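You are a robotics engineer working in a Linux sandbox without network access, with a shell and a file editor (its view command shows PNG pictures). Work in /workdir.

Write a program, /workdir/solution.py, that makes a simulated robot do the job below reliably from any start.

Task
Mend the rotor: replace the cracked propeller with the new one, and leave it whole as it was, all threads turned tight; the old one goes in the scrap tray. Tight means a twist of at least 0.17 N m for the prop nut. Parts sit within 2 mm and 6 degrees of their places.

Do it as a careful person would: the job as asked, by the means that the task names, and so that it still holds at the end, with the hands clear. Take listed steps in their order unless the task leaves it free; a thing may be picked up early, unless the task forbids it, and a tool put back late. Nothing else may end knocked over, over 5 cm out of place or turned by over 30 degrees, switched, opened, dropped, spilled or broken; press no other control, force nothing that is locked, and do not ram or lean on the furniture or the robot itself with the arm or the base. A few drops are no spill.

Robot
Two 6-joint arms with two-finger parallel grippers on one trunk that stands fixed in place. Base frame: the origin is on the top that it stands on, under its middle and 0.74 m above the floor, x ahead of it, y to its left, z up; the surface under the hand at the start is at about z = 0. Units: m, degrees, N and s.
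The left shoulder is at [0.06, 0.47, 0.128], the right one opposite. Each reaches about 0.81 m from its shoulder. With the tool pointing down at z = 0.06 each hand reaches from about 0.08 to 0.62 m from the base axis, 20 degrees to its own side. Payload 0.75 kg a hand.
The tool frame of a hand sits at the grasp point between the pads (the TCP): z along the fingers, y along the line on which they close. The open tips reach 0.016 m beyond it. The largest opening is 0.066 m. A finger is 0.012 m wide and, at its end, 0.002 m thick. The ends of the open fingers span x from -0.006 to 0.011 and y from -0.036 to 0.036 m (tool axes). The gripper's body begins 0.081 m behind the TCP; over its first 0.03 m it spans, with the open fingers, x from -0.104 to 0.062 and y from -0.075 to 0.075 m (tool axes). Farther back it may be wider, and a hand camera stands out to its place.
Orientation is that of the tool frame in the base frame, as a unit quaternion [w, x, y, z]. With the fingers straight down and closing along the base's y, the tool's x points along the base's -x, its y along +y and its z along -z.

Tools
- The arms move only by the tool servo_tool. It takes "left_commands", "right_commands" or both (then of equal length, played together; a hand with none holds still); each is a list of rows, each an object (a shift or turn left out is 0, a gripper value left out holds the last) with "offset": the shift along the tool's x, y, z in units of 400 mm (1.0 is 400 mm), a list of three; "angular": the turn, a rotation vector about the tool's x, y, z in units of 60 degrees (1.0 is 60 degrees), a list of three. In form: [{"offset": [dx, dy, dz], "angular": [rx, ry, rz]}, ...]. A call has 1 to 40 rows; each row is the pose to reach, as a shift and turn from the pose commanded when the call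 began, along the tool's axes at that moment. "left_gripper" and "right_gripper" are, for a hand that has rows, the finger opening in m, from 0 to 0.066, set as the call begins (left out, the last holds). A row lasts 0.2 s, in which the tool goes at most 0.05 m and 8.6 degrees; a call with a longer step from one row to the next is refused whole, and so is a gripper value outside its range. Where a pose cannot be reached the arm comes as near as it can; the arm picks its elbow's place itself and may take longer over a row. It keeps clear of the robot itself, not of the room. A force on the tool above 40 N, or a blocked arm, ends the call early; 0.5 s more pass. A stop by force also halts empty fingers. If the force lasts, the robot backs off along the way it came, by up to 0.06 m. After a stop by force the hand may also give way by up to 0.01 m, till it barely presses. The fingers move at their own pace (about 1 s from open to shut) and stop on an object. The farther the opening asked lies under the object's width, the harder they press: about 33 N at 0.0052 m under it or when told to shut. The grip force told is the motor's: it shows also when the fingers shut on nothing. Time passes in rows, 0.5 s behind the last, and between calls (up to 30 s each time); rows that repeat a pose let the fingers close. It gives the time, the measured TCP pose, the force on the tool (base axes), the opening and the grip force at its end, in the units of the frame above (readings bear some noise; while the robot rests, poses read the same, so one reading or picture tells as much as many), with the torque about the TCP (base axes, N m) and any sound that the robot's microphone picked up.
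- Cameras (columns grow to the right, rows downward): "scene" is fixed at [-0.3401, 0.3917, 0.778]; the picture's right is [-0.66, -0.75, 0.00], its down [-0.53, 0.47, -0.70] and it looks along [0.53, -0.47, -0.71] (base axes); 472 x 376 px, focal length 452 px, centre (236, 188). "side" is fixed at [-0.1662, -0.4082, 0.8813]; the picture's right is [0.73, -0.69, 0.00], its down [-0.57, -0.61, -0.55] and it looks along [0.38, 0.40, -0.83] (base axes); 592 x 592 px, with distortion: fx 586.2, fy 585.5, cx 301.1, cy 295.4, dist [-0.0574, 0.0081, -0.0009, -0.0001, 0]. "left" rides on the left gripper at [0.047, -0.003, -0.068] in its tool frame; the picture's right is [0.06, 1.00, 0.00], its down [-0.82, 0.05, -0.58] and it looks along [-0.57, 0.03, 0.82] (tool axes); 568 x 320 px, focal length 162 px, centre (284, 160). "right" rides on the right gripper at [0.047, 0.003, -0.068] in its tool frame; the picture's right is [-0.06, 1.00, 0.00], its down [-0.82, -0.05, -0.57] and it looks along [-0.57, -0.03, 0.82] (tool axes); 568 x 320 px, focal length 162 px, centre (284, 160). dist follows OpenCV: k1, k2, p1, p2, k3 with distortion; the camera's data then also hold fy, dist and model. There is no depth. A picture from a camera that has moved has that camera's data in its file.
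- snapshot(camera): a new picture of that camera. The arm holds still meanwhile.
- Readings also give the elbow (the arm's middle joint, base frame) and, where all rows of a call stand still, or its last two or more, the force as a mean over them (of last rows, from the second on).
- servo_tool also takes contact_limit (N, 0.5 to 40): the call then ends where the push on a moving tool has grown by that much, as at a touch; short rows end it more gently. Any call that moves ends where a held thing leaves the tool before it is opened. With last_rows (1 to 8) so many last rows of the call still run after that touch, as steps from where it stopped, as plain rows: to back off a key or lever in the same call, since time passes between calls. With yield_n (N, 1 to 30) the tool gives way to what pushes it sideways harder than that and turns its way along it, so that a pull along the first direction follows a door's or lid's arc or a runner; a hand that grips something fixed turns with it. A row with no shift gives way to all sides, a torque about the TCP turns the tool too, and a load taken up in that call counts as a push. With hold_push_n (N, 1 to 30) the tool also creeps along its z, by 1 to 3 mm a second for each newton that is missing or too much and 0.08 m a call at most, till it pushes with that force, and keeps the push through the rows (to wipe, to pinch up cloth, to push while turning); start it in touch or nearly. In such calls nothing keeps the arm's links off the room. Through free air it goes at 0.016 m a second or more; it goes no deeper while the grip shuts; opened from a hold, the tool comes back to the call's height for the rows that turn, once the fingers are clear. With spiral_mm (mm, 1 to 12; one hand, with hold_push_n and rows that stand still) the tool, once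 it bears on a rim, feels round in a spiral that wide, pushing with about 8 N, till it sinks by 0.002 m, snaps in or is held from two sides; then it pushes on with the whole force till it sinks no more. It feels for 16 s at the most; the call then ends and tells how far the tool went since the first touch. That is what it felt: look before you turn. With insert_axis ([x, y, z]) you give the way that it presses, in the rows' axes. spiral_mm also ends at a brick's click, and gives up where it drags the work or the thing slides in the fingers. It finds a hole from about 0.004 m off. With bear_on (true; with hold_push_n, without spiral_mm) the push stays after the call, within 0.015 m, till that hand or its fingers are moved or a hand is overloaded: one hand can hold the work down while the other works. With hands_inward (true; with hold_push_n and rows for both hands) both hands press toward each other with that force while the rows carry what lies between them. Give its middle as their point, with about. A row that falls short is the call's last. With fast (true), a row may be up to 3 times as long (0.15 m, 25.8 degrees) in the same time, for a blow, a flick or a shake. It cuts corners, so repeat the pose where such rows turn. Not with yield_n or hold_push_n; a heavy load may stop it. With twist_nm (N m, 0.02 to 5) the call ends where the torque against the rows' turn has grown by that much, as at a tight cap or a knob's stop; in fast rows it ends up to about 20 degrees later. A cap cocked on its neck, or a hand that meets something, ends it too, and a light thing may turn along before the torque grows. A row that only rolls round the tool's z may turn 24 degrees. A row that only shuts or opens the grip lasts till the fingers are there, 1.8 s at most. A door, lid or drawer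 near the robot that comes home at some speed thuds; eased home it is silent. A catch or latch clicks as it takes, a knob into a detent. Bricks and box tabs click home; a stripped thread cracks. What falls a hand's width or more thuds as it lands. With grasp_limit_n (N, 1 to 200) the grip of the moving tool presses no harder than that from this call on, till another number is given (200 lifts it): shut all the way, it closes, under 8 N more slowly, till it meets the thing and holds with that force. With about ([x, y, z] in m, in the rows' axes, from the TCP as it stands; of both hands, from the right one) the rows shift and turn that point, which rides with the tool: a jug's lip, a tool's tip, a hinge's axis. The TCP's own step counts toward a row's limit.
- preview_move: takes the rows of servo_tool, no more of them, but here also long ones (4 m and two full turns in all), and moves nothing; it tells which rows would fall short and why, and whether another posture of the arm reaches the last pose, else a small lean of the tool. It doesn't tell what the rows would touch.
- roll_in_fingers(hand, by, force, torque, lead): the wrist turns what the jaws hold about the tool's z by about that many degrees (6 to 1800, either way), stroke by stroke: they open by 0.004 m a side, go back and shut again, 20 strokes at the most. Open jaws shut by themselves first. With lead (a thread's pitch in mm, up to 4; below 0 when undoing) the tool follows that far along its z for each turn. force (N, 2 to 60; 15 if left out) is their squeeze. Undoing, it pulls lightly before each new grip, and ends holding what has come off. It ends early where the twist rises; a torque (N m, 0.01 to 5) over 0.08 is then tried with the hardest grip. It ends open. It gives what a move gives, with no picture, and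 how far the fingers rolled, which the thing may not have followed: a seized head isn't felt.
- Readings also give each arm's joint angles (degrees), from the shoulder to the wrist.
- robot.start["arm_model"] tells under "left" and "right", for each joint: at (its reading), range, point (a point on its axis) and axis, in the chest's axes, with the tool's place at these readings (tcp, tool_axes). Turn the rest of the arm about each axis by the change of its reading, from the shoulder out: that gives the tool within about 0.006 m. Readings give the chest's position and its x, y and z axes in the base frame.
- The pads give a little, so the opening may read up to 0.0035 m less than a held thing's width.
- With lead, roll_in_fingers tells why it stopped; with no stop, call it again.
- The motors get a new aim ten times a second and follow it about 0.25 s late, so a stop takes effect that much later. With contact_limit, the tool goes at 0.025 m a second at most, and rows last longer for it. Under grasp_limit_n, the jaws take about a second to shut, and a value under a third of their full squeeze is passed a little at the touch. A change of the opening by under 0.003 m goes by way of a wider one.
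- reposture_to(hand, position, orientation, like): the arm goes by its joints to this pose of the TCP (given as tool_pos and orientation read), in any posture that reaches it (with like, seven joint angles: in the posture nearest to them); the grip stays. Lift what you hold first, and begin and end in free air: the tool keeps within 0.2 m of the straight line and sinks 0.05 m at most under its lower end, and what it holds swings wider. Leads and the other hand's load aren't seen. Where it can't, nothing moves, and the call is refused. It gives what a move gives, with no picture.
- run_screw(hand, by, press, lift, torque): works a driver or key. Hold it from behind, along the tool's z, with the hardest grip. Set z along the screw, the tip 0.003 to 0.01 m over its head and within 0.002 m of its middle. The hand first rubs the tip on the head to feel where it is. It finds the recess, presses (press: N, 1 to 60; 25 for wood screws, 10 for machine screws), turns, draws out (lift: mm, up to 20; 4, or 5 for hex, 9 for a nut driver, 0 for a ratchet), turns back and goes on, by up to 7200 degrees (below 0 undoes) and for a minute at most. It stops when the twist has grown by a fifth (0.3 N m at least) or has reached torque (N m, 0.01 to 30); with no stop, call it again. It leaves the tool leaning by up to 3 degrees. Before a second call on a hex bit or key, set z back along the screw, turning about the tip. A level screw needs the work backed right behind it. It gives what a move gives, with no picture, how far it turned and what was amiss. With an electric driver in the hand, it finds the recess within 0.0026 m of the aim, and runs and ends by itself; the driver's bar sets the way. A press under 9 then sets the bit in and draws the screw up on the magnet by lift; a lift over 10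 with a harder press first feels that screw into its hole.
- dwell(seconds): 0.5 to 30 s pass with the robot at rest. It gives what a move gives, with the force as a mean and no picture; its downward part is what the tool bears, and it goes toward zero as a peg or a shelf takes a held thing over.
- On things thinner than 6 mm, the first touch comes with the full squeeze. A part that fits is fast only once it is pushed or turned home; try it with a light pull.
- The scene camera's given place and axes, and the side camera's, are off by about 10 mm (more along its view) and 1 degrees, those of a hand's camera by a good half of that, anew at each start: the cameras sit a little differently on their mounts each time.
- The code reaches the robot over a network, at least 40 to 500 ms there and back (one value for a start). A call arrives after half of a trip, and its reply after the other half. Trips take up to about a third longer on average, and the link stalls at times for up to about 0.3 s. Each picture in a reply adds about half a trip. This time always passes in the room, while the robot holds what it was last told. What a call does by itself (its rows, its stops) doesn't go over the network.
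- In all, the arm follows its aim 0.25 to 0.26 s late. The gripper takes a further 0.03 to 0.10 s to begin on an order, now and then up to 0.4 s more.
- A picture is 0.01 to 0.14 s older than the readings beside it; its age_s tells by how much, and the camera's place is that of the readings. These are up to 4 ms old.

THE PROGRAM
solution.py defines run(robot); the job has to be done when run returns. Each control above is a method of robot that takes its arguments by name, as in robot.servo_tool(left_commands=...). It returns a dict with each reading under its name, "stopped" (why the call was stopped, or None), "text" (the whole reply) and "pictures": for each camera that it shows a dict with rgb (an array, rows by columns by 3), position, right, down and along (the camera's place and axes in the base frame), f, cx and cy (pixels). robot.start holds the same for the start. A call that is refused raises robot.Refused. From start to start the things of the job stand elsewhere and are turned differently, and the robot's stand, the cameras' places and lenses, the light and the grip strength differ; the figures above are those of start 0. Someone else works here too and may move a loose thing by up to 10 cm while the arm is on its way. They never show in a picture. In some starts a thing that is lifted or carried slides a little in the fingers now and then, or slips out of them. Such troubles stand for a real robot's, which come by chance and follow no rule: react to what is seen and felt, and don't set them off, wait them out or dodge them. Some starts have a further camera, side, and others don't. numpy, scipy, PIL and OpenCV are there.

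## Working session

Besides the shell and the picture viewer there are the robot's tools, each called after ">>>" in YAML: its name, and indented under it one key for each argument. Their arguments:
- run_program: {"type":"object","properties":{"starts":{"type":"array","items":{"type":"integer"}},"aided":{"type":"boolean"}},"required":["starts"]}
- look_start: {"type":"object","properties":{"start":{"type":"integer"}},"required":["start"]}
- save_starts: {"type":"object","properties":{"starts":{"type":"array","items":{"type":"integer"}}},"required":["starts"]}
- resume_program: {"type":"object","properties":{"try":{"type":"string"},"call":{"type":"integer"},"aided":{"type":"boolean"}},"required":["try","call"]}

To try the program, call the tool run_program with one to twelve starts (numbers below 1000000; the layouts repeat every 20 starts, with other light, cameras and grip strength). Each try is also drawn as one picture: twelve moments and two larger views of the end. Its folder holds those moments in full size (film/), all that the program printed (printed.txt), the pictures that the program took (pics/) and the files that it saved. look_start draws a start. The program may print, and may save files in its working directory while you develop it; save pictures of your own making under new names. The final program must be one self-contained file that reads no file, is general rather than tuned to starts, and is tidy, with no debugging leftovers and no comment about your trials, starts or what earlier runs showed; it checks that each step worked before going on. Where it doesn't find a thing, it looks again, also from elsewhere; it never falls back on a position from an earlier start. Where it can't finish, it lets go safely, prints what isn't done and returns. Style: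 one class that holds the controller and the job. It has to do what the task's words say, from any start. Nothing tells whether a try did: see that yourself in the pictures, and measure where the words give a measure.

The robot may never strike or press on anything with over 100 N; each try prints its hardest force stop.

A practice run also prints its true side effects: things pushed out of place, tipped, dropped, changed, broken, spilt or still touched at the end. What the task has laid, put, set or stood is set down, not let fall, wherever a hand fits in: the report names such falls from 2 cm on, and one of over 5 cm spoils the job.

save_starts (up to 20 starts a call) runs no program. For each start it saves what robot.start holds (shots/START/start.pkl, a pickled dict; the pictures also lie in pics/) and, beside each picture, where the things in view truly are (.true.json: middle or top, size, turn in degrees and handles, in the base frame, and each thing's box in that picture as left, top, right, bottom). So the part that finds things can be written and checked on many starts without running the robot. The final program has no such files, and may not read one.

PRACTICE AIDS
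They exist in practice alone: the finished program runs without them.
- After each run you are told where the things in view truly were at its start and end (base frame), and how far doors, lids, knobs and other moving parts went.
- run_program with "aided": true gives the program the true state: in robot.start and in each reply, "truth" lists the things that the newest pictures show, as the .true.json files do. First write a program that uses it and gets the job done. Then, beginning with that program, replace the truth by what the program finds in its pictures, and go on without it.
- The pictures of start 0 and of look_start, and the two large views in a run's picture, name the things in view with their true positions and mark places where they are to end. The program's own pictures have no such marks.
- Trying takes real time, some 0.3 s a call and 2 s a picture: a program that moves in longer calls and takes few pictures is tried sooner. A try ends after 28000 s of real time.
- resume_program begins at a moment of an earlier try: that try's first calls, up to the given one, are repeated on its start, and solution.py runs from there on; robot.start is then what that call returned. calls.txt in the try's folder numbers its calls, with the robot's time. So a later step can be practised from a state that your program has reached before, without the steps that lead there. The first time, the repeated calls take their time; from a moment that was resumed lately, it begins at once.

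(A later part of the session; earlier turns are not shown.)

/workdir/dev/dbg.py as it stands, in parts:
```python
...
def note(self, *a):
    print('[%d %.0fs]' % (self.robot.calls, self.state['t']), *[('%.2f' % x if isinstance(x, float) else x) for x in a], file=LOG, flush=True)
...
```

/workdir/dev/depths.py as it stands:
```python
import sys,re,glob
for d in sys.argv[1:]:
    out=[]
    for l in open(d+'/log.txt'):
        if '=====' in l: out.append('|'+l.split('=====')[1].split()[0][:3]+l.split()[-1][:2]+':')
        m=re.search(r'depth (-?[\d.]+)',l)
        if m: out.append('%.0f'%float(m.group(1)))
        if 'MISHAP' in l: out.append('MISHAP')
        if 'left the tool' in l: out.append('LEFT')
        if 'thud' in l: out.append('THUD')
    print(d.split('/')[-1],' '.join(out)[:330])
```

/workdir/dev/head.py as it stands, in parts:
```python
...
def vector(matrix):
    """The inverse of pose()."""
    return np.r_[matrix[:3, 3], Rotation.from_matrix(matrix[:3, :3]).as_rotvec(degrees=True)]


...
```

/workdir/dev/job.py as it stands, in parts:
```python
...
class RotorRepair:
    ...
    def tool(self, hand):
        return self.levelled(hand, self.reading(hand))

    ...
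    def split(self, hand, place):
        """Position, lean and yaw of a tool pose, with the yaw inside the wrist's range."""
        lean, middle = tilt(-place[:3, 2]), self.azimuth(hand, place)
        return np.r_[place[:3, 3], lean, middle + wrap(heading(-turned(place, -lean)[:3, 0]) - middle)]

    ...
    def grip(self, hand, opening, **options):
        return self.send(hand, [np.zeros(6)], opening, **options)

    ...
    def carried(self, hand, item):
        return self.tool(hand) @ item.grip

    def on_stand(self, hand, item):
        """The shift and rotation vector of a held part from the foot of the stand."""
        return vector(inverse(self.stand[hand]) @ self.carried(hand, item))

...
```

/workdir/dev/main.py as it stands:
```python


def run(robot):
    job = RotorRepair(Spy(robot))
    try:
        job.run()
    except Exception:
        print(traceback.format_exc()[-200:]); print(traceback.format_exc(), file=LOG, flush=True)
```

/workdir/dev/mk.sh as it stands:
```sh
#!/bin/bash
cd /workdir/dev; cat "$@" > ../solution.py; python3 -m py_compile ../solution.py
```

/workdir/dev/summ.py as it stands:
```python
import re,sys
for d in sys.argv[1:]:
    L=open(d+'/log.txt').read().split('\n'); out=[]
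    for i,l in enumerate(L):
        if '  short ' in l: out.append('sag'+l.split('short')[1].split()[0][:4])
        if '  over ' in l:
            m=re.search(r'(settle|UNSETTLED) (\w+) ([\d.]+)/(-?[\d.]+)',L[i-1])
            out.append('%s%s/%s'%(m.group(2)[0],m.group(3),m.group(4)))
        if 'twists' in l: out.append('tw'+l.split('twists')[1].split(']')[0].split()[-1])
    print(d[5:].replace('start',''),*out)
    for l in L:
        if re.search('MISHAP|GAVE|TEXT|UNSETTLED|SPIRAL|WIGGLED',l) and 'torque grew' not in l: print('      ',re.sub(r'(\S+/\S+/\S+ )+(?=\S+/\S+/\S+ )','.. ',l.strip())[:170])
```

>>> run_program:
  starts: [402,404,405,406,408,412,413,415,416,417,418,419]
  aided: true

```text
start 402: the program ran to its end; ended at 545 s after 396 calls; force stops 0; side effects: none; picture: runs/027_start402/film.png
truly, at the start (base frame, m): new propeller middle [0.12, -0.27, 0.007], turned 61.0 degrees; prop washer middle [0.3, -0.04, 0.13], turned -90.0 degrees; prop nut middle [0.3, -0.04, 0.144], turned -90.0 degrees; cracked propeller middle [0.3, -0.04, 0.119], turned -90.0 degrees; scrap tray top [0.355, 0.21, 0.004], turned -90.0 degrees; peg board middle [0.192, -0.231, 0.008], turned -66.0 degrees; scrap tray middle [0.355, 0.21, 0.014], turned -90.0 degrees; leaflet middle [0.567, -0.2, 0.133], turned -77.0 degrees
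truly, at the end (base frame, m): new propeller middle [0.3, -0.04, 0.119], turned 90.0 degrees; prop washer middle [0.3, -0.04, 0.13], turned -93.0 degrees; prop nut middle [0.3, -0.04, 0.144], turned -156.0 degrees; cracked propeller middle [0.358, 0.214, 0.011], turned -2.0 degrees; scrap tray top [0.356, 0.216, 0.004], turned -91.0 degrees; peg board middle [0.192, -0.231, 0.008], turned -66.0 degrees; scrap tray middle [0.356, 0.216, 0.014], turned -91.0 degrees; leaflet middle [0.567, -0.2, 0.133], turned -77.0 degrees

start 404: the program ran to its end; ended at 530 s after 369 calls; force stops 0; side effects: none; picture: runs/027_start404/film.png
truly, at the start (base frame, m): new propeller middle [0.253, -0.274, 0.012], turned -136.0 degrees; prop washer middle [0.3, 0.06, 0.13], turned -90.0 degrees; prop nut middle [0.3, 0.06, 0.144], turned -90.0 degrees; cracked propeller middle [0.3, 0.06, 0.119], turned -90.0 degrees; scrap tray top [0.355, 0.31, 0.004], turned -90.0 degrees; peg board middle [0.311, -0.202, 0.008], turned -107.0 degrees; scrap tray middle [0.355, 0.31, 0.014], turned -90.0 degrees
truly, at the end (base frame, m): new propeller middle [0.3, 0.06, 0.119], turned -91.0 degrees; prop washer middle [0.3, 0.06, 0.13], turned -91.0 degrees; prop nut middle [0.3, 0.06, 0.144], turned -165.0 degrees; cracked propeller middle [0.352, 0.306, 0.011], turned -1.0 degrees; scrap tray top [0.355, 0.31, 0.004], turned -90.0 degrees; scrap tray middle [0.355, 0.31, 0.014], turned -90.0 degrees; peg board middle [0.315, -0.204, 0.008], turned -105.0 degrees

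start 405: the program ran to its end; ended at 616 s after 381 calls; force stops 0; side effects: none; picture: runs/027_start405/film.png
truly, at the start (base frame, m): new propeller middle [0.312, -0.189, 0.007], turned -53.0 degrees; prop washer middle [0.2, -0.04, 0.13], turned -90.0 degrees; prop nut middle [0.2, -0.04, 0.144], turned -90.0 degrees; cracked propeller middle [0.2, -0.04, 0.119], turned -90.0 degrees; scrap tray top [0.255, 0.21, 0.004], turned -90.0 degrees; leaflet middle [0.523, -0.225, 0.133], turned -90.0 degrees; scrap tray middle [0.255, 0.21, 0.014], turned -90.0 degrees; peg board middle [0.23, -0.28, 0.008], turned -90.0 degrees
truly, at the end (base frame, m): new propeller middle [0.2, -0.04, 0.119], turned -89.0 degrees; prop washer middle [0.2, -0.04, 0.13], turned -73.0 degrees; prop nut middle [0.2, -0.04, 0.144], turned 117.0 degrees; cracked propeller middle [0.252, 0.206, 0.011], turned 0.0 degrees; scrap tray top [0.255, 0.21, 0.004], turned -90.0 degrees; peg board middle [0.23, -0.28, 0.008], turned -90.0 degrees; scrap tray middle [0.255, 0.21, 0.014], turned -90.0 degrees; leaflet middle [0.523, -0.225, 0.133], turned -90.0 degrees

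start 406: the program ran to its end; ended at 521 s after 372 calls; force stops 0; side effects: none; picture: runs/027_start406/film.png
truly, at the start (base frame, m): new propeller middle [0.228, -0.335, 0.013], turned 33.0 degrees; prop washer middle [0.25, 0.01, 0.13], turned -90.0 degrees; prop nut middle [0.25, 0.01, 0.144], turned -90.0 degrees; cracked propeller middle [0.25, 0.01, 0.119], turned -90.0 degrees; scrap tray top [0.305, 0.26, 0.004], turned -90.0 degrees; scrap tray middle [0.305, 0.26, 0.014], turned -90.0 degrees; peg board middle [0.169, -0.296, 0.008], turned -66.0 degrees; leaflet middle [0.586, -0.087, 0.133], turned -91.0 degrees
truly, at the end (base frame, m): new propeller middle [0.25, 0.01, 0.119], turned 90.0 degrees; prop washer middle [0.25, 0.01, 0.13], turned -105.0 degrees; prop nut middle [0.25, 0.01, 0.144], turned 128.0 degrees; cracked propeller middle [0.305, 0.265, 0.011], turned -1.0 degrees; scrap tray top [0.305, 0.267, 0.004], turned -90.0 degrees; peg board middle [0.172, -0.301, 0.008], turned -67.0 degrees; scrap tray middle [0.305, 0.267, 0.014], turned -90.0 degrees

start 408: the program ran to its end; ended at 512 s after 373 calls; force stops 0; side effects: none; picture: runs/027_start408/film.png
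truly, at the start (base frame, m): new propeller middle [0.228, -0.301, 0.012], turned 91.0 degrees; prop washer middle [0.25, 0.01, 0.13], turned -90.0 degrees; prop nut middle [0.25, 0.01, 0.144], turned -90.0 degrees; cracked propeller middle [0.25, 0.01, 0.119], turned -90.0 degrees; scrap tray top [0.305, 0.26, 0.004], turned -90.0 degrees; leaflet middle [0.511, -0.127, 0.133], turned -101.0 degrees; peg board middle [0.231, -0.214, 0.008], turned -84.0 degrees; scrap tray middle [0.305, 0.26, 0.014], turned -90.0 degrees
truly, at the end (base frame, m): new propeller middle [0.25, 0.01, 0.119], turned 89.0 degrees; prop washer middle [0.25, 0.01, 0.13], turned -88.0 degrees; prop nut middle [0.25, 0.01, 0.144], turned 150.0 degrees; cracked propeller middle [0.305, 0.259, 0.011], turned 1.0 degrees; scrap tray top [0.305, 0.26, 0.004], turned -90.0 degrees; scrap tray middle [0.305, 0.26, 0.014], turned -90.0 degrees; peg board middle [0.237, -0.213, 0.008], turned -83.0 degrees; leaflet middle [0.511, -0.127, 0.133], turned -101.0 degrees

start 412: the program ran to its end; ended at 545 s after 369 calls; force stops 0; side effects: none; picture: runs/027_start412/film.png
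truly, at the start (base frame, m): new propeller middle [0.312, -0.254, 0.013], turned -180.0 degrees; prop washer middle [0.3, -0.04, 0.13], turned -90.0 degrees; prop nut middle [0.3, -0.04, 0.144], turned -90.0 degrees; cracked propeller middle [0.3, -0.04, 0.119], turned -90.0 degrees; scrap tray top [0.355, 0.21, 0.004], turned -90.0 degrees; scrap tray middle [0.355, 0.21, 0.014], turned -90.0 degrees; peg board middle [0.316, -0.329, 0.008], turned -74.0 degrees; leaflet middle [0.639, -0.159, 0.133], turned -95.0 degrees
truly, at the end (base frame, m): new propeller middle [0.3, -0.04, 0.119], turned -90.0 degrees; prop washer middle [0.3, -0.04, 0.13], turned -86.0 degrees; prop nut middle [0.3, -0.04, 0.144], turned 153.0 degrees; cracked propeller middle [0.36, 0.211, 0.011], turned -1.0 degrees; scrap tray top [0.355, 0.217, 0.004], turned -90.0 degrees; peg board middle [0.314, -0.326, 0.008], turned -76.0 degrees; scrap tray middle [0.355, 0.217, 0.014], turned -90.0 degrees

start 413: the program ran to its end; ended at 592 s after 367 calls; force stops 1, the hardest at 40 N; side effects: none; picture: runs/027_start413/film.png
truly, at the start (base frame, m): new propeller middle [0.195, -0.284, 0.007], turned -97.0 degrees; prop washer middle [0.3, 0.06, 0.13], turned -90.0 degrees; prop nut middle [0.3, 0.06, 0.144], turned -90.0 degrees; cracked propeller middle [0.3, 0.06, 0.119], turned -90.0 degrees; scrap tray top [0.355, 0.31, 0.004], turned -90.0 degrees; peg board middle [0.33, -0.18, 0.008], turned -90.0 degrees; leaflet middle [0.572, -0.137, 0.133], turned -111.0 degrees; scrap tray middle [0.355, 0.31, 0.014], turned -90.0 degrees
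truly, at the end (base frame, m): new propeller middle [0.3, 0.06, 0.119], turned -90.0 degrees; prop washer middle [0.3, 0.06, 0.13], turned -91.0 degrees; prop nut middle [0.3, 0.06, 0.144], turned 141.0 degrees; cracked propeller middle [0.353, 0.307, 0.011], turned 2.0 degrees; scrap tray top [0.355, 0.31, 0.004], turned -90.0 degrees; scrap tray middle [0.355, 0.31, 0.014], turned -90.0 degrees; peg board middle [0.33, -0.18, 0.008], turned -90.0 degrees

start 415: the program ran to its end; ended at 586 s after 400 calls; force stops 0; side effects: none; picture: runs/027_start415/film.png
truly, at the start (base frame, m): new propeller middle [0.221, -0.252, 0.013], turned 136.0 degrees; prop washer middle [0.15, 0.01, 0.13], turned -90.0 degrees; prop nut middle [0.15, 0.01, 0.144], turned -90.0 degrees; cracked propeller middle [0.15, 0.01, 0.119], turned -90.0 degrees; scrap tray top [0.205, 0.26, 0.004], turned -90.0 degrees; leaflet middle [0.471, -0.135, 0.133], turned -87.0 degrees; peg board middle [0.201, -0.186, 0.008], turned -95.0 degrees; scrap tray middle [0.205, 0.26, 0.014], turned -90.0 degrees
truly, at the end (base frame, m): new propeller middle [0.15, 0.01, 0.119], turned 90.0 degrees; prop washer middle [0.15, 0.01, 0.13], turned 10.0 degrees; prop nut middle [0.15, 0.01, 0.144], turned 149.0 degrees; cracked propeller middle [0.201, 0.257, 0.011], turned -2.0 degrees; scrap tray top [0.205, 0.26, 0.004], turned -90.0 degrees; scrap tray middle [0.205, 0.26, 0.014], turned -90.0 degrees; peg board middle [0.196, -0.19, 0.008], turned -95.0 degrees; leaflet middle [0.471, -0.135, 0.133], turned -87.0 degrees

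start 416: the program ran to its end; ended at 511 s after 368 calls; force stops 0; side effects: none; picture: runs/027_start416/film.png
truly, at the start (base frame, m): new propeller middle [0.245, -0.204, 0.01], turned 114.0 degrees; prop washer middle [0.15, 0.01, 0.13], turned -90.0 degrees; prop nut middle [0.15, 0.01, 0.144], turned -90.0 degrees; cracked propeller middle [0.15, 0.01, 0.119], turned -90.0 degrees; scrap tray top [0.205, 0.26, 0.004], turned -90.0 degrees; leaflet middle [0.462, -0.12, 0.133], turned -93.0 degrees; scrap tray middle [0.205, 0.26, 0.014], turned -90.0 degrees; peg board middle [0.18, -0.23, 0.008], turned -90.0 degrees
truly, at the end (base frame, m): new propeller middle [0.15, 0.01, 0.119], turned 89.0 degrees; prop washer middle [0.15, 0.01, 0.13], turned -110.0 degrees; prop nut middle [0.15, 0.01, 0.144], turned 157.0 degrees; cracked propeller middle [0.205, 0.258, 0.011], turned 2.0 degrees; scrap tray top [0.205, 0.26, 0.004], turned -90.0 degrees; scrap tray middle [0.205, 0.26, 0.014], turned -90.0 degrees; peg board middle [0.18, -0.23, 0.008], turned -90.0 degrees; leaflet middle [0.462, -0.12, 0.133], turned -93.0 degrees

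start 417: the program ran to its end; ended at 682 s after 383 calls; force stops 0; side effects: none; picture: runs/027_start417/film.png
truly, at the start (base frame, m): new propeller middle [0.243, -0.265, 0.011], turned 62.0 degrees; prop washer middle [0.1, -0.09, 0.13], turned -90.0 degrees; prop nut middle [0.1, -0.09, 0.144], turned -90.0 degrees; cracked propeller middle [0.1, -0.09, 0.119], turned -90.0 degrees; scrap tray top [0.155, 0.16, 0.004], turned -90.0 degrees; leaflet middle [0.451, -0.138, 0.133], turned -94.0 degrees; peg board middle [0.173, -0.322, 0.008], turned -103.0 degrees
truly, at the end (base frame, m): new propeller middle [0.1, -0.09, 0.119], turned 90.0 degrees; prop washer middle [0.1, -0.09, 0.13], turned -87.0 degrees; prop nut middle [0.1, -0.09, 0.144], turned 100.0 degrees; cracked propeller middle [0.15, 0.156, 0.011], turned 1.0 degrees; scrap tray top [0.155, 0.16, 0.004], turned -90.0 degrees; peg board middle [0.172, -0.322, 0.008], turned -103.0 degrees; leaflet middle [0.451, -0.138, 0.133], turned -94.0 degrees; scrap tray middle [0.155, 0.16, 0.014], turned -90.0 degrees

start 418: the program ran to its end; ended at 549 s after 374 calls; force stops 0; side effects: none; picture: runs/027_start418/film.png
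truly, at the start (base frame, m): new propeller middle [0.134, -0.208, 0.013], turned 56.0 degrees; prop washer middle [0.15, 0.01, 0.13], turned -90.0 degrees; prop nut middle [0.15, 0.01, 0.144], turned -90.0 degrees; cracked propeller middle [0.15, 0.01, 0.119], turned -90.0 degrees; scrap tray top [0.205, 0.26, 0.004], turned -90.0 degrees; leaflet middle [0.465, -0.056, 0.133], turned -83.0 degrees; scrap tray middle [0.205, 0.26, 0.014], turned -90.0 degrees; peg board middle [0.117, -0.241, 0.008], turned -83.0 degrees
truly, at the end (base frame, m): new propeller middle [0.15, 0.01, 0.119], turned 90.0 degrees; prop washer middle [0.15, 0.01, 0.13], turned -95.0 degrees; prop nut middle [0.15, 0.01, 0.144], turned 155.0 degrees; cracked propeller middle [0.208, 0.258, 0.011], turned -1.0 degrees; scrap tray top [0.205, 0.26, 0.004], turned -90.0 degrees; scrap tray middle [0.205, 0.26, 0.014], turned -90.0 degrees; peg board middle [0.113, -0.238, 0.008], turned -83.0 degrees

start 419: the program ran to its end; ended at 726 s after 383 calls; force stops 0; side effects: none; picture: runs/027_start419/film.png
truly, at the start (base frame, m): new propeller middle [0.0, -0.274, 0.007], turned 79.0 degrees; prop washer middle [0.15, 0.01, 0.13], turned -90.0 degrees; prop nut middle [0.15, 0.01, 0.144], turned -90.0 degrees; cracked propeller middle [0.15, 0.01, 0.119], turned -90.0 degrees; scrap tray top [0.205, 0.26, 0.004], turned -90.0 degrees; leaflet middle [0.406, -0.159, 0.133], turned -98.0 degrees; peg board middle [0.18, -0.23, 0.008], turned -90.0 degrees; scrap tray middle [0.205, 0.26, 0.014], turned -90.0 degrees
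truly, at the end (base frame, m): new propeller middle [0.15, 0.01, 0.119], turned 89.0 degrees; prop washer middle [0.15, 0.01, 0.13], turned -107.0 degrees; prop nut middle [0.15, 0.01, 0.144], turned 159.0 degrees; cracked propeller middle [0.205, 0.258, 0.011], turned 0.0 degrees; scrap tray top [0.205, 0.26, 0.004], turned -90.0 degrees; scrap tray middle [0.205, 0.26, 0.014], turned -90.0 degrees; peg board middle [0.18, -0.23, 0.008], turned -90.0 degrees; leaflet middle [0.406, -0.159, 0.133], turned -98.0 degrees
```

```bash
cd /workdir; python3 dev/summ.py runs/027_start*; python3 dev/depths.py runs/027_start*; n=$(grep -o "\[[0-9]*\] TEXT stopped in row 1 (right hand): the force" runs/027_start413/log.txt | grep -o "[0-9]*" | head -1); grep -E "^($((n-3))|$((n-2))|$((n-1))|$n|$((n+1))|$((n+2))) " runs/027_start413/text.txt | cut -c1-230
```

```text
027_402 sag8.23 r2.9/5.9 sag3.28 r1.1/9.1 sag19.8 r1.1/5.4 tw0.33
       [223 300s]   WIGGLED [  0.47  -0.5  114.47  -0.3    0.16   0.36] F [ 1.  2. 17.] Tz 0.04 w 31.8 j6 -28.6 true(300,-40,119 y90 t0) v041
       [225 306s]   WIGGLED [  0.47  -0.5  114.47  -0.3    0.16   0.36] F [ 0. -1. 12.] Tz 0.03 w 31.8 j6 -28.7 true(300,-40,119 y90 t0) v042
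027_404 sag7.99 r3.1/3.8 sag1.01 l3.0/11.2 sag3.20 l3.9/8.9 tw0.33
       [213 294s]   WIGGLED [ -1.96   0.21 114.58  -0.12   0.17   0.76] F [ 0. -1. 14.] Tz 0.18 w 31.7 j6 -24.6 true(300,60,122 y-90 t2) v042
       [215 299s]   WIGGLED [ -1.82  -0.28 114.48  -0.11   0.21   0.52] F [ -4. -10.   8.] Tz 0.14 w 31.7 j6 -24.4 true(300,60,122 y-90 t1) v043
027_405 sag3.98 r2.4/6.3 sag-0.9 l1.1/13.0 sag-1.8 l1.5/11.6 tw0.4
027_406 sag11.3 r3.4/4.6 sag-0.2 l3.5/11.7 sag16.9 l3.0/6.7 tw0.34
027_408 sag7.08 r5.1/4.8 sag-0.1 l3.5/12.4 sag2.71 l2.3/9.8 tw0.31
027_412 sag5.68 r4.4/4.6 sag1.39 r3.8/9.0 sag17.0 r1.1/7.2 tw0.39
027_413 sag3.60 r3.4/5.8 sag2.08 l2.9/8.1 sag15.8 l1.1/7.6 tw0.33
       [187] TEXT stopped in row 1 (right hand): the force on the tool passed its limit at 40 N (the readings are from after the stop); the commanded pose is now the measured on
027_415 sag4.93 r2.0/4.9 sag6.11 l1.7/5.2 sag12.3 l2.7/5.2 tw0.37
027_416 sag3.02 r2.6/8.3 sag-0.2 l5.0/11.6 sag16.1 l3.1/4.9 tw0.36
027_417 sag2.87 r6.3/8.4 sag2.55 r4.8/9.3 sag1.65 r5.7/10.3 tw0.36
       [102 204s] MISHAP the prop washer has slipped out of the fingers [  98.8   -83.9   153.9   120.78 -133.      0.03] true(100,-90,130 y-87 t0)
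       [227 399s]   WIGGLED [ -0.28   0.04 111.7    1.04   0.2    0.49] F [-1. -0.  2.] Tz 0.10 w 31.7 j6 -2.5 true(100,-90,119 y90 t0) v046
027_418 sag7.14 r2.2/4.0 sag0.98 l1.9/9.7 sag14.8 l3.2/5.8 tw0.35
027_419 sag9.18 r4.2/7.1 sag4.13 l8.3/7.9 sag2.13 l6.2/10.1 tw0.33
       [257] TEXT the left tool went since the first touch: [-0.0003, 0.0029, -0.0091] | stopped in row 10 (left hand): it sank and bears again, or is held from two sides; the c
       [258 470s]   SPIRAL [  0.16  -0.71 136.02  -0.55   2.87 179.72] F [-1.  2.  0.] Tz 0.00 w 29.9 j6 -8.3 true(150,10,144 y-109 t16) v053
       [260 476s]   WIGGLED [  0.24  -0.36 132.49  -0.77   4.15 179.87] F [ 1. -0.  7.] Tz 0.06 w 29.9 j6 -8.1 true(150,10,141 y-108 t13) v054
       [262 484s]   WIGGLED [   0.52   -0.91  122.89    0.89   -4.27 -179.86] F [-0.  2.  9.] Tz 0.09 w 29.9 j6 -8.1 true(150,10,131 y-108 t7) v055
027_start402 |remnu: 14 14 |remwa: 6 7 7 |scrpr: 13 13 13 13 13 13 13 |fitpr: 12 12 13 13 13 13 |fitwa: 7 7 7 7 |fitnu: 16 16 17 17
027_start404 |remnu: 12 13 |remwa: 7 6 7 |scrpr: 11 12 12 11 12 12 12 12 |fitpr: 13 13 13 13 13 13 |fitwa: 6 6 7 7 |fitnu: 17 16 17 17
027_start405 |remnu: 14 14 |remwa: 8 8 8 |scrpr: 13 13 13 13 13 13 13 13 |fitpr: 13 12 13 13 13 13 |fitwa: 8 8 8 8 |fitnu: 18 18 19 18
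027_start406 |remnu: 13 13 |remwa: 7 7 7 |scrpr: 12 12 12 12 12 13 13 12 |fitpr: 13 13 12 13 13 13 |fitwa: 7 7 7 6 |fitnu: 17 17 17 17
027_start408 |remnu: 14 14 |remwa: 9 8 8 |scrpr: 13 13 13 13 13 13 13 13 |fitpr: 13 14 14 14 13 13 |fitwa: 8 8 8 8 |fitnu: 18 18 18 18
027_start412 |remnu: 14 14 |remwa: 9 8 8 |scrpr: 12 12 12 12 12 12 12 12 |fitpr: 13 12 13 13 13 13 |fitwa: 8 7 8 7 |fitnu: 18 17 18 17
027_start413 |remnu: 16 16 |remwa: 8 8 8 |scrpr: 13 10 10 10 10 10 10 10 |fitpr: 11 11 11 12 11 11 |fitwa: 8 8 8 8 |fitnu: 17 17 18 18
027_start415 |remnu: 13 13 |remwa: 8 8 8 |scrpr: 12 13 13 13 13 13 13 13 12 |fitpr: 7 6 6 6 6 6 |fitwa: 8 8 8 8 |fitnu: 17 17 17 17
027_start416 |remnu: 13 13 |remwa: 9 8 8 |scrpr: 13 13 13 13 13 13 13 13 13 |fitpr: 12 12 12 12 12 12 |fitwa: 8 8 8 8 |fitnu: 18 18 18 18
027_start417 |remnu: 15 16 |remwa: MISHAP |remwa: 8 8 8 |scrpr: 13 9 9 9 9 9 9 9 9 |fitpr: 13 12 13 13 13 13 |fitwa: 8 8 8 8 |fitnu: 17 18 18 17
027_start418 |remnu: 12 12 |remwa: 8 7 7 |scrpr: 12 12 13 13 12 13 13 13 13 |fitpr: 12 9 6 7 6 5 |fitwa: 7 7 7 7 |fitnu: 17 17 17 17
027_start419 |remnu: 13 13 |remwa: 8 8 8 |scrpr: 12 12 13 12 12 12 13 13 13 |fitpr: 12 12 13 13 12 12 |fitwa: 7 7 8 7 |fitnu: 18 17 17 17
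184 servo_tool {} 300.9 [ 194.  -282.2   23.7] F [1. 1. 5.] T [-0.11  0.21  0.05] w 46.2 []
185 servo_tool {} 301.9 [ 194.7 -282.9   22.5] F [ 0. -0.  5.] T [-0.18  0.18  0.06] w 46.2 []
186 servo_tool {'hold_push_n': 2, 'insert_axis': [0.30454657935805673, 0.028922137155524476, 0.9520582392814335]} 304.6 [ 195.4 -282.2   18.7] F [-1. -5. 14.] T [-0.22  0.55  0.23] w 46.2 []
187 servo_tool {'grasp_limit_n': 200, 'right_gripper': 0.0} 305.9 [ 191.2 -281.7   18.2] F [ 1. -2.  5.] T [-0.15  0.22  0.12] w 31.7 ['stopped in row 1 (right hand): the force on the tool passed its limit at 40 N (the readings ar
188 servo_tool {'right_gripper': 0.0} 307.1 [ 191.6 -281.5   18.4] F [2. 2. 2.] T [-0.1   0.13  0.07] w 31.7 []
189 servo_tool {} 308.1 [ 192.2 -280.4   21.1] F [ 2.  3. -4.] T [ 0.04 -0.08 -0.04] w 31.7 []
```

```bash
cd /workdir; grep -A24 "fit_part prop washer" runs/027_start419/log.txt | cut -c1-220 | tail -16; echo; grep -B5 -A6 "WIGGLED" runs/027_start404/log.txt | cut -c1-220
```

```text
[242 438s]   seized prop washer [-0.76  1.29  0.7  -0.85 -0.52 -0.1 ] F [ 1. -3. 10.] Tz 0.01 w 29.9 j6 76.9
[246 442s]   settle left 0.1/-20.0/1.2 3.7/-16.1/0.1 0.4/-8.0/0.1 0.1/-2.5/0.1
[247 442s] grip prop washer v048 [-0.    0.4  -0.91  1.71  0.29 -0.17] 0.93 [0.8  0.99] depth 7.3 true(264,85,22 y-7 t1)
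[249 446s] grip prop washer v049 [-0.03  0.14 -0.21  0.1  -0.26 -0.03] 0.91 [0.72 1.  ] depth 7.1 true(265,82,152 y-7 t1)
[251 451s] grip prop washer v050 [ 0.04 -0.35  0.5  -1.41  0.8   0.12] 0.84 [0.72 0.9 ] depth 7.7 true(189,40,179 y-108 t3)
[251 451s]   short 4.13 [  41.07   28.09  172.2     0.65    3.22 -179.9 ] true(189,40,179 y-108 t3)
[253 453s] grip prop washer v051 [-0.01  0.26 -0.35  0.77  0.47 -0.06] 0.86 [0.86 0.85] depth 7.3 true(150,17,168 y-108 t2)
[254 455s]   settle left 8.3/7.9/1.7 0.4/1.5/0.5
[254 455s]   over [  0.51  -0.21 155.45  -0.74   1.22 179.71] true(150,10,162 y-108 t1)
[256 460s]   pushed [  0.49  -3.23 145.01  -1.06   2.89 179.72] F [ 2. -4. 14.] Tz -0.01 w 29.9 j6 -8.0 true(150,7,152 y-108 t3) v052
   [257] TEXT the left tool went since the first touch: [-0.0003, 0.0029, -0.0091] | stopped in row 10 (left hand): it sank and bears again, or is held from two sides; the commanded pose is now the measured one
[258 470s]   SPIRAL [  0.16  -0.71 136.02  -0.55   2.87 179.72] F [-1.  2.  0.] Tz 0.00 w 29.9 j6 -8.3 true(150,10,144 y-109 t16) v053
[260 476s]   WIGGLED [  0.24  -0.36 132.49  -0.77   4.15 179.87] F [ 1. -0.  7.] Tz 0.06 w 29.9 j6 -8.1 true(150,10,141 y-108 t13) v054
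[262 484s]   WIGGLED [   0.52   -0.91  122.89    0.89   -4.27 -179.86] F [-0.  2.  9.] Tz 0.09 w 29.9 j6 -8.1 true(150,10,131 y-108 t7) v055
[266 490s]   settle left 1.3/-45.6/1.2 1.3/-34.0/0.5 0.9/-18.7/0.2
[268 491s] stand left v056 [149.95  11.08 138.49  -0.27   0.77   2.84] 0.77 [0.   0.63 0.   0.   0.38 0.68 0.97 0.   0.   0.88 0.   1.   0.   0.72]

[203 278s]   short 7.99 [ -2.8  -47.91 167.95  -0.82   0.63  -0.04] true(294,12,175 y-90 t1)
[205 280s] grip new propeller v040 [-0.1  -0.13  0.01  0.04  0.11 -0.09] 0.60 [1.   1.   1.   0.   0.   0.15 0.   0.53] depth 13.2 true(303,56,165 y-90 t1)
[209 283s]   settle right 3.1/3.8/0.5 1.5/1.9/0.3 1.8/1.3/0.5 0.7/-1.4/0.2 0.5/-2.1/0.1
[209 283s]   over [ -0.01   0.27 151.87  -0.84   0.34  -0.03] true(301,59,159 y-90 t1)
[211 288s]   pushed [ -2.31   0.6  114.57  -0.78   0.59   0.01] F [4. 8. 7.] Tz 0.05 w 31.6 j6 -23.5 true(300,60,122 y-90 t1) v041
[213 294s]   WIGGLED [ -1.96   0.21 114.58  -0.12   0.17   0.76] F [ 0. -1. 14.] Tz 0.18 w 31.7 j6 -24.6 true(300,60,122 y-90 t2) v042
[215 299s]   WIGGLED [ -1.82  -0.28 114.48  -0.11   0.21   0.52] F [ -4. -10.   8.] Tz 0.14 w 31.7 j6 -24.4 true(300,60,122 y-90 t1) v043
[219 303s]   settle right 0.0/-45.0/1.0 1.3/-34.5/0.3 1.3/-19.6/0.5
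[221 304s] stand right v044 [303.02  58.75 138.33  -0.17   0.1   -5.22] 0.84 [0.   0.   0.   0.8  0.99 0.57 0.   0.   0.89 0.   1.   0.   0.81]
[221 304s] inspect new propeller v044 [ -0.01   0.03 112.14   0.07   0.     0.  ] 0.82 [1.   1.   0.   0.   0.8  0.99 0.57] true(300,60,119 y-90 t0)
[221 304s] ===== fit_part prop washer
[223 310s] rest right [ 0.3   4.5  -7.1  -0.19  0.75 -0.18]
[226 314s] stand left v045 [298.96  59.97 138.4    0.02   0.09  -0.14] 0.86 [0.   0.   0.   0.71 0.65 0.97 0.   0.   0.93 0.   0.89 0.   0.99]
```

```bash
cd /workdir; cat dev/inject.py dev/plan.py; for d in runs/022_start*; do echo $d; grep "INJECT\|MISHAP\|GAVE" $d/log.txt | cut -c1-170 | head -5; done; grep -B8 -A3 "MISHAP" runs/027_start417/log.txt | cut -c1-200; grep -E "^(9[7-9]|10[0-3]) " runs/027_start417/text.txt | cut -c1-160
```

```text
import random
_seed = random.Random()
PLAN = PLANS[_seed.randrange(len(PLANS))]
_carry, _move, _persist = RotorRepair.carry, RotorRepair.move, RotorRepair.persist
def persist(self, step, hand, item):
    self.where = step.__name__[:3] + item.name.split()[0 if item.bladed else 1][:3]; self.legs = 0
    return _persist(self, step, hand, item)
def move(self, hand, target, opening=None, step=30.0):
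    held = [p for p in self.parts if p.state == 'held']
    if step == 16 and held and self.where in PLAN and np.linalg.norm((target - self.aim(hand))[:2, 3]) > 60:
        PLAN.remove(self.where); a = self.split(hand, self.aim(hand)); p = a + (self.split(hand, target) - a) * _seed.uniform(0.1, 0.9)
        _move(self, hand, pose(*p[:6]) @ down(0, 0, 0, p[6]), None, 16)
        self.note('INJECT', self.where, vector(self.tool(hand))[:3])
        self.grip(hand, held[0].width + 6)
    return _move(self, hand, target, opening, step)
RotorRepair.persist, RotorRepair.move = persist, move
PLANS = [['remnut','remwas','scrcra','fitnew'],['fitnut','fitwas','scrcra','fitnew']]
runs/022_start100
[78 148s] INJECT remnut [251.   62.3 180.2]
[79 149s] MISHAP the prop nut has slipped out of the fingers [ 251.1    62.9   180.2    12.95 -179.21   -0.43] true(273,108,10 y43 t180)
[109 188s] INJECT remwas [257.3  30.2 170.5]
[110 189s] MISHAP the prop washer has slipped out of the fingers [ 257.6    30.7   170.4  -117.07 -135.13   -0.75] true(330,65,8 y-55 t4)
[141 230s] INJECT scrcra [238.2 159.5 183.9]
runs/022_start101
[75 136s] INJECT remnut [348.3  71.7 179.5]
[76 137s] MISHAP the prop nut has slipped out of the fingers [ 348.5    71.7   179.9   -88.41 -156.31    0.69] true(239,123,17 y-134 t109)
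[106 165s] INJECT remwas [218.9   3.8 168.2]
[107 166s] MISHAP the prop washer has slipped out of the fingers [ 218.4     3.9   168.4  -106.56 -143.53   -1.67] true(153,1,10 y-174 t160)
[139 196s] INJECT scrcra [272.9  96.3 174.3]
runs/022_start102
[137 248s] INJECT scrcra [325.3  74.9 198.9]
[138 249s] MISHAP the cracked propeller has slipped out of the fingers [325.1   75.4  199.3  117.64 120.48 -14.63] true(409,110,23 y-85 t18)
[181 302s] MISHAP the left hand has no room for the cracked propeller [352.1  208.8  185.6  117.33 119.15  -7.29] true(353,210,184 y-90 t0)
[184 307s] MISHAP the left hand has no room for the cracked propeller [351.   208.2  199.8  117.87 119.56  -7.65] true(352,209,198 y-90 t1)
[186 309s] MISHAP the left hand has no room for the cracked propeller [351.3  209.3  217.8  117.21 118.14  -7.26] true(352,210,217 y-90 t0)
runs/022_start103
[88 164s] INJECT remnut [295.8 108.  176.4]
[89 166s] MISHAP the prop nut has slipped out of the fingers [ 296.1   108.5   176.8   -69.77 -164.75   -0.87] true(299,106,10 y164 t0)
[118 202s] INJECT remwas [304.2  61.6 181.6]
[119 204s] MISHAP the prop washer has slipped out of the fingers [ 305.1    61.5   181.9  -127.87 -125.27   -0.85] true(307,66,5 y-107 t0)
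[151 242s] INJECT scrcra [202.8  65.7 170.2]
runs/022_start104
[85 144s] INJECT remnut [276.4  48.8 181.4]
[86 145s] MISHAP the prop nut has slipped out of the fingers [276.3   48.7  181.6  -93.36 153.82  -0.82] true(347,21,26 y171 t74)
[114 176s] INJECT remwas [222.   55.7 164.8]
[115 177s] MISHAP the prop washer has slipped out of the fingers [ 221.2    55.7   164.8  -114.23 -137.49    0.31] true(224,57,5 y-112 t0)
[145 208s] INJECT scrcra [318.5 141.5 175.4]
runs/022_start105
[78 132s] INJECT remnut [131.5 -96.4 182.5]
[79 133s] MISHAP the prop nut has slipped out of the fingers [130.9  -96.8  182.5  176.25 -34.87   0.49] true(-119,-94,10 y-37 t177)
[109 163s] INJECT remwas [240.1 -55.  181.1]
[110 164s] MISHAP the prop washer has slipped out of the fingers [240.4  -55.4  180.9  -96.36 152.     0.61] true(171,-372,8 y-15 t12)
[141 200s] INJECT scrcra [240.9 129.4 198.7]
runs/022_start115
[141 207s] INJECT scrcra [169.1  55.3 166.1]
[142 208s] MISHAP the cracked propeller has slipped out of the fingers [ 169.7    56.6   166.7  -124.92 -128.71   -0.3 ] true(241,68,12 y-75 t19)
[191 261s] MISHAP the right hand has no room for the cracked propeller [207.7   64.4  148.2  158.65 -81.61   0.9 ] true(241,68,12 y-75 t19)
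[192 263s] MISHAP the right hand has no room for the cracked propeller [ 205.7    63.9   172.1  -160.18   82.06    0.35] true(241,68,12 y-75 t19)
[195 265s] MISHAP the right hand has no room for the cracked propeller [ 203.4    61.7   201.8  -157.52   80.7     0.53] true(241,68,12 y-75 t19)
runs/022_start117
[141 216s] INJECT scrcra [164.7 -42.1 172. ]
[142 217s] MISHAP the cracked propeller has slipped out of the fingers [165.3  -41.6  172.5  118.69 122.04 -13.79] true(193,-45,7 y-73 t2)
[189 270s] MISHAP the right hand has no room for the cracked propeller [ 179.8    72.7   154.6    98.56 -140.94   -9.06] true(193,-45,7 y-73 t2)
[190 272s] MISHAP the right hand has no room for the cracked propeller [ 181.3    70.7   169.8    99.52 -142.32   -9.67] true(193,-45,7 y-73 t2)
[191 273s] MISHAP the right hand has no room for the cracked propeller [ 182.1    68.3   190.6   100.51 -143.77  -11.18] true(193,-45,7 y-73 t2)
[82 174s] pressed prop nut [ -23.55 -145.94    2.92    1.17    0.28   -2.8 ] F [0. 1. 3.] Tz -0.02 w 27.8 j6 19.3
[87 180s]   settle right 0.5/-45.0/1.0 3.2/-35.0/0.0 0.7/-24.2/0.2 0.3/-12.6/0.1
[87 180s] ===== remove_washer prop washer
[91 186s] stand right v017 [ 99.01 -85.8  141.35  -0.06   0.01  -2.68] 0.82 [0.   0.87 0.   0.   0.67 0.84 0.56 0.   0.   0.87 0.   1.   0.   0.99]
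[91 186s] inspect prop washer v017 [ -0.05   0.04 124.74   0.02   0.01   0.21] 0.88 [0.88] true(100,-90,130 y-90 t0)
[95 192s]   settle right 1.1/21.3/1.4 0.7/10.1/0.5 0.7/2.9/0.3 0.4/0.8/0.2
[96 194s]   light prop washer [-0.42 -0.73  4.61  1.04  0.02  0.28] F [ 0. -2.  4.] Tz -0.05 w 30.2 j6 0.4
[98 199s]   seized prop washer [-0.82  0.67 -0.39  1.7   0.14  0.27] F [-1. -0.  9.] Tz 0.00 w 29.7 j6 0.5
[102 204s] MISHAP the prop washer has slipped out of the fingers [  98.8   -83.9   153.9   120.78 -133.      0.03] true(100,-90,130 y-87 t0)
[102 204s] ===== remove_washer prop washer
[105 208s]   settle right 0.9/-21.0/0.8 0.1/-7.5/0.3
[107 209s] stand right v018 [ 98.67 -85.77 140.51   0.01   0.05  -2.64] 0.73 [0.   0.   0.   0.21 0.83 0.54 0.   0.   0.89 0.   1.   0.   0.99]
97 servo_tool {'hold_push_n': 8, 'insert_axis': [0.03628386832758681, 0.018527870384249936, 0.9991697548055642]} 197.2 [ 98.8 -82.1 141.7] F [-0. -2. 10.] T [-0
98 servo_tool {'grasp_limit_n': 200, 'right_gripper': 0.0} 198.8 [ 98.5 -82.1 141.7] F [-1. -0.  9.] T [0.02 0.14 0.  ] w 29.7 []
99 servo_tool {} 200.1 [ 98.5 -82.2 141.8] F [1. 7. 3.] T [-0.02  0.09 -0.02] w 29.7 []
100 servo_tool {} 201.2 [ 98.7 -83.1 146.2] F [-1.  2. -5.] T [ 0.34 -0.01  0.  ] w 29.7 []
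101 servo_tool {} 202.4 [ 98.6 -84.3 153.1] F [-1. -3. -4.] T [ 0.19 -0.07  0.  ] w 30.7 []
102 servo_tool {} 203.5 [ 98.8 -83.9 153.9] F [  0.  -7. -17.] T [ 0.7  -0.05  0.  ] w 7.4 []
103 servo_tool {'right_gripper': 0.047} 205.2 [ 99.1 -82.5 159.1] F [-0. -1. -4.] T [ 0.21 -0.06  0.02] w 47.2 []
```

```bash
cd /workdir/dev; cat > inject2.py <<'E'

import random
_seed = random.Random()
PLAN = ['liftnut', 'liftwas', 'liftcra', 'picknew', 'pickwas', 'picknut']
_rise, _lift_off = RotorRepair.rise, RotorRepair.lift_off
def tag(item): return item.name.split()[0 if item.bladed else 1][:3]
def lift_off(self, hand, item):
    if 'lift' + tag(item) in PLAN:
        PLAN.remove('lift' + tag(item))
        _rise(self, hand, _seed.uniform(10, 26), 3, 3, 7)
        self.note('INJECT lift', item.name, self.on_stand(hand, item)[:3])
        self.grip(hand, item.width + 6)
    return _lift_off(self, hand, item)
def rise(self, hand, height, *a):
    _rise(self, hand, height, *a)
    held = [p for p in self.parts if p.state == 'held']
    if height == 20 and held and 'pick' + tag(held[0]) in PLAN and self.tool(hand)[2, 3] < 80:
        PLAN.remove('pick' + tag(held[0]))
        _rise(self, hand, _seed.uniform(3, 15), 4, 3)
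        self.note('INJECT pick', held[0].name, vector(self.carried(hand, held[0]))[:3])
        self.grip(hand, held[0].width + 6)
RotorRepair.rise, RotorRepair.lift_off = rise, lift_off
E
./mk.sh head.py job.py dbg.py inject2.py main.py
```

```text
(no output)
```

>>> run_program:
  starts: [501,502,503,504,507,516,517,518]
  aided: true

```text
start 501: the program ran to its end; ended at 777 s after 542 calls; force stops 0; side effects: none; picture: runs/028_start501/film.png
truly, at the start (base frame, m): new propeller middle [0.215, -0.311, 0.012], turned -57.0 degrees; prop washer middle [0.25, 0.01, 0.13], turned -90.0 degrees; prop nut middle [0.25, 0.01, 0.144], turned -90.0 degrees; cracked propeller middle [0.25, 0.01, 0.119], turned -90.0 degrees; scrap tray top [0.305, 0.26, 0.004], turned -90.0 degrees; leaflet middle [0.516, -0.077, 0.133], turned -93.0 degrees; peg board middle [0.254, -0.269, 0.008], turned -65.0 degrees; scrap tray middle [0.305, 0.26, 0.014], turned -90.0 degrees
truly, at the end (base frame, m): new propeller middle [0.25, 0.01, 0.119], turned -90.0 degrees; prop washer middle [0.25, 0.01, 0.13], turned -107.0 degrees; prop nut middle [0.25, 0.01, 0.144], turned -3.0 degrees; cracked propeller middle [0.304, 0.256, 0.011], turned 0.0 degrees; scrap tray top [0.305, 0.26, 0.004], turned -90.0 degrees; peg board middle [0.251, -0.271, 0.008], turned -65.0 degrees; scrap tray middle [0.305, 0.26, 0.014], turned -90.0 degrees

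start 502: the program ran to its end; ended at 793 s after 505 calls; force stops 0; side effects: none; picture: runs/028_start502/film.png
truly, at the start (base frame, m): new propeller middle [0.12, -0.27, 0.007], turned 61.0 degrees; prop washer middle [0.3, -0.04, 0.13], turned -90.0 degrees; prop nut middle [0.3, -0.04, 0.144], turned -90.0 degrees; cracked propeller middle [0.3, -0.04, 0.119], turned -90.0 degrees; scrap tray top [0.355, 0.21, 0.004], turned -90.0 degrees; scrap tray middle [0.355, 0.21, 0.014], turned -90.0 degrees; peg board middle [0.192, -0.231, 0.008], turned -66.0 degrees; leaflet middle [0.567, -0.2, 0.133], turned -77.0 degrees
truly, at the end (base frame, m): new propeller middle [0.3, -0.04, 0.119], turned 90.0 degrees; prop washer middle [0.3, -0.04, 0.13], turned -86.0 degrees; prop nut middle [0.204, 0.028, 0.015], turned 101.0 degrees; cracked propeller middle [0.356, 0.213, 0.011], turned -1.0 degrees; scrap tray top [0.355, 0.217, 0.004], turned -90.0 degrees; peg board middle [0.192, -0.231, 0.008], turned -66.0 degrees; scrap tray middle [0.355, 0.217, 0.014], turned -90.0 degrees; leaflet middle [0.567, -0.2, 0.133], turned -77.0 degrees
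Stopped, as the prop nut has moved. Not done: fit and tighten the prop nut.

start 503: the program ran to its end; ended at 783 s after 592 calls; force stops 2, the hardest at 43 N; side effects: none; picture: runs/028_start503/film.png
truly, at the start (base frame, m): new propeller middle [0.229, -0.357, 0.013], turned 68.0 degrees; prop washer middle [0.2, 0.01, 0.13], turned -90.0 degrees; prop nut middle [0.2, 0.01, 0.144], turned -90.0 degrees; cracked propeller middle [0.2, 0.01, 0.119], turned -90.0 degrees; scrap tray top [0.255, 0.26, 0.004], turned -90.0 degrees; peg board middle [0.173, -0.288, 0.008], turned -82.0 degrees; leaflet middle [0.534, -0.101, 0.133], turned -90.0 degrees; scrap tray middle [0.255, 0.26, 0.014], turned -90.0 degrees
truly, at the end (base frame, m): new propeller middle [0.2, 0.01, 0.119], turned 90.0 degrees; prop washer middle [0.2, 0.01, 0.13], turned -118.0 degrees; prop nut middle [0.2, 0.01, 0.144], turned 34.0 degrees; cracked propeller middle [0.247, 0.254, 0.011], turned -2.0 degrees; scrap tray top [0.255, 0.26, 0.004], turned -90.0 degrees; scrap tray middle [0.255, 0.26, 0.014], turned -90.0 degrees; peg board middle [0.173, -0.288, 0.008], turned -82.0 degrees

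start 504: the program ran to its end; ended at 701 s after 544 calls; force stops 0; side effects: none; picture: runs/028_start504/film.png
truly, at the start (base frame, m): new propeller middle [0.253, -0.274, 0.012], turned -136.0 degrees; prop washer middle [0.3, 0.06, 0.13], turned -90.0 degrees; prop nut middle [0.3, 0.06, 0.144], turned -90.0 degrees; cracked propeller middle [0.3, 0.06, 0.119], turned -90.0 degrees; scrap tray top [0.355, 0.31, 0.004], turned -90.0 degrees; peg board middle [0.311, -0.202, 0.008], turned -107.0 degrees; scrap tray middle [0.355, 0.31, 0.014], turned -90.0 degrees
truly, at the end (base frame, m): new propeller middle [0.3, 0.06, 0.119], turned -91.0 degrees; prop washer middle [0.3, 0.06, 0.13], turned -107.0 degrees; prop nut middle [0.3, 0.06, 0.144], turned 16.0 degrees; cracked propeller middle [0.355, 0.313, 0.011], turned 0.0 degrees; scrap tray top [0.356, 0.314, 0.004], turned -90.0 degrees; scrap tray middle [0.356, 0.314, 0.014], turned -90.0 degrees; peg board middle [0.315, -0.205, 0.008], turned -105.0 degrees

start 507: the program ran to its end; ended at 688 s after 532 calls; force stops 0; side effects: none; picture: runs/028_start507/film.png
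truly, at the start (base frame, m): new propeller middle [0.158, -0.248, 0.013], turned -65.0 degrees; prop washer middle [0.2, -0.04, 0.13], turned -90.0 degrees; prop nut middle [0.2, -0.04, 0.144], turned -90.0 degrees; cracked propeller middle [0.2, -0.04, 0.119], turned -90.0 degrees; scrap tray top [0.255, 0.21, 0.004], turned -90.0 degrees; leaflet middle [0.467, -0.16, 0.133], turned -95.0 degrees; scrap tray middle [0.255, 0.21, 0.014], turned -90.0 degrees; peg board middle [0.148, -0.302, 0.008], turned -106.0 degrees
truly, at the end (base frame, m): new propeller middle [0.2, -0.04, 0.119], turned -88.0 degrees; prop washer middle [0.2, -0.04, 0.13], turned -46.0 degrees; prop nut middle [0.2, -0.04, 0.144], turned 84.0 degrees; cracked propeller middle [0.26, 0.217, 0.011], turned 2.0 degrees; scrap tray top [0.255, 0.217, 0.004], turned -90.0 degrees; peg board middle [0.16, -0.295, 0.008], turned -106.0 degrees; scrap tray middle [0.255, 0.217, 0.014], turned -90.0 degrees; leaflet middle [0.467, -0.16, 0.133], turned -95.0 degrees

start 516: the program ran to its end; ended at 733 s after 546 calls; force stops 0; side effects: none; picture: runs/028_start516/film.png
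truly, at the start (base frame, m): new propeller middle [0.245, -0.204, 0.01], turned 114.0 degrees; prop washer middle [0.15, 0.01, 0.13], turned -90.0 degrees; prop nut middle [0.15, 0.01, 0.144], turned -90.0 degrees; cracked propeller middle [0.15, 0.01, 0.119], turned -90.0 degrees; scrap tray top [0.205, 0.26, 0.004], turned -90.0 degrees; leaflet middle [0.462, -0.12, 0.133], turned -93.0 degrees; scrap tray middle [0.205, 0.26, 0.014], turned -90.0 degrees; peg board middle [0.18, -0.23, 0.008], turned -90.0 degrees
truly, at the end (base frame, m): new propeller middle [0.15, 0.01, 0.119], turned 90.0 degrees; prop washer middle [0.15, 0.01, 0.13], turned 176.0 degrees; prop nut middle [0.15, 0.01, 0.144], turned -58.0 degrees; cracked propeller middle [0.207, 0.257, 0.011], turned 2.0 degrees; scrap tray top [0.205, 0.26, 0.004], turned -90.0 degrees; scrap tray middle [0.205, 0.26, 0.014], turned -90.0 degrees; peg board middle [0.179, -0.23, 0.008], turned -90.0 degrees; leaflet middle [0.462, -0.12, 0.133], turned -93.0 degrees

start 517: the program ran to its end; ended at 675 s after 547 calls; force stops 0; side effects: none; picture: runs/028_start517/film.png
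truly, at the start (base frame, m): new propeller middle [0.243, -0.265, 0.011], turned 62.0 degrees; prop washer middle [0.1, -0.09, 0.13], turned -90.0 degrees; prop nut middle [0.1, -0.09, 0.144], turned -90.0 degrees; cracked propeller middle [0.1, -0.09, 0.119], turned -90.0 degrees; scrap tray top [0.155, 0.16, 0.004], turned -90.0 degrees; leaflet middle [0.451, -0.138, 0.133], turned -94.0 degrees; peg board middle [0.173, -0.322, 0.008], turned -103.0 degrees
truly, at the end (base frame, m): new propeller middle [0.1, -0.09, 0.119], turned 90.0 degrees; prop washer middle [0.1, -0.09, 0.13], turned -83.0 degrees; prop nut middle [0.227, -0.139, 0.014], turned -20.0 degrees; cracked propeller middle [0.157, 0.161, 0.011], turned 0.0 degrees; scrap tray top [0.155, 0.16, 0.004], turned -90.0 degrees; peg board middle [0.172, -0.322, 0.008], turned -103.0 degrees; scrap tray middle [0.155, 0.16, 0.014], turned -90.0 degrees; leaflet middle [0.451, -0.138, 0.133], turned -94.0 degrees
Stopped, as the prop nut has moved. Not done: fit and tighten the prop nut.

start 518: the program ran to its end; ended at 733 s after 549 calls; force stops 0; side effects: none; picture: runs/028_start518/film.png
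truly, at the start (base frame, m): new propeller middle [0.134, -0.208, 0.013], turned 56.0 degrees; prop washer middle [0.15, 0.01, 0.13], turned -90.0 degrees; prop nut middle [0.15, 0.01, 0.144], turned -90.0 degrees; cracked propeller middle [0.15, 0.01, 0.119], turned -90.0 degrees; scrap tray top [0.205, 0.26, 0.004], turned -90.0 degrees; leaflet middle [0.465, -0.056, 0.133], turned -83.0 degrees; scrap tray middle [0.205, 0.26, 0.014], turned -90.0 degrees; peg board middle [0.117, -0.241, 0.008], turned -83.0 degrees
truly, at the end (base frame, m): new propeller middle [0.15, 0.01, 0.119], turned 90.0 degrees; prop washer middle [0.15, 0.01, 0.13], turned 165.0 degrees; prop nut middle [0.15, 0.01, 0.144], turned -32.0 degrees; cracked propeller middle [0.209, 0.256, 0.011], turned -1.0 degrees; scrap tray top [0.205, 0.26, 0.004], turned -90.0 degrees; scrap tray middle [0.205, 0.26, 0.014], turned -90.0 degrees; peg board middle [0.12, -0.241, 0.008], turned -83.0 degrees; leaflet middle [0.465, -0.056, 0.133], turned -83.0 degrees
```

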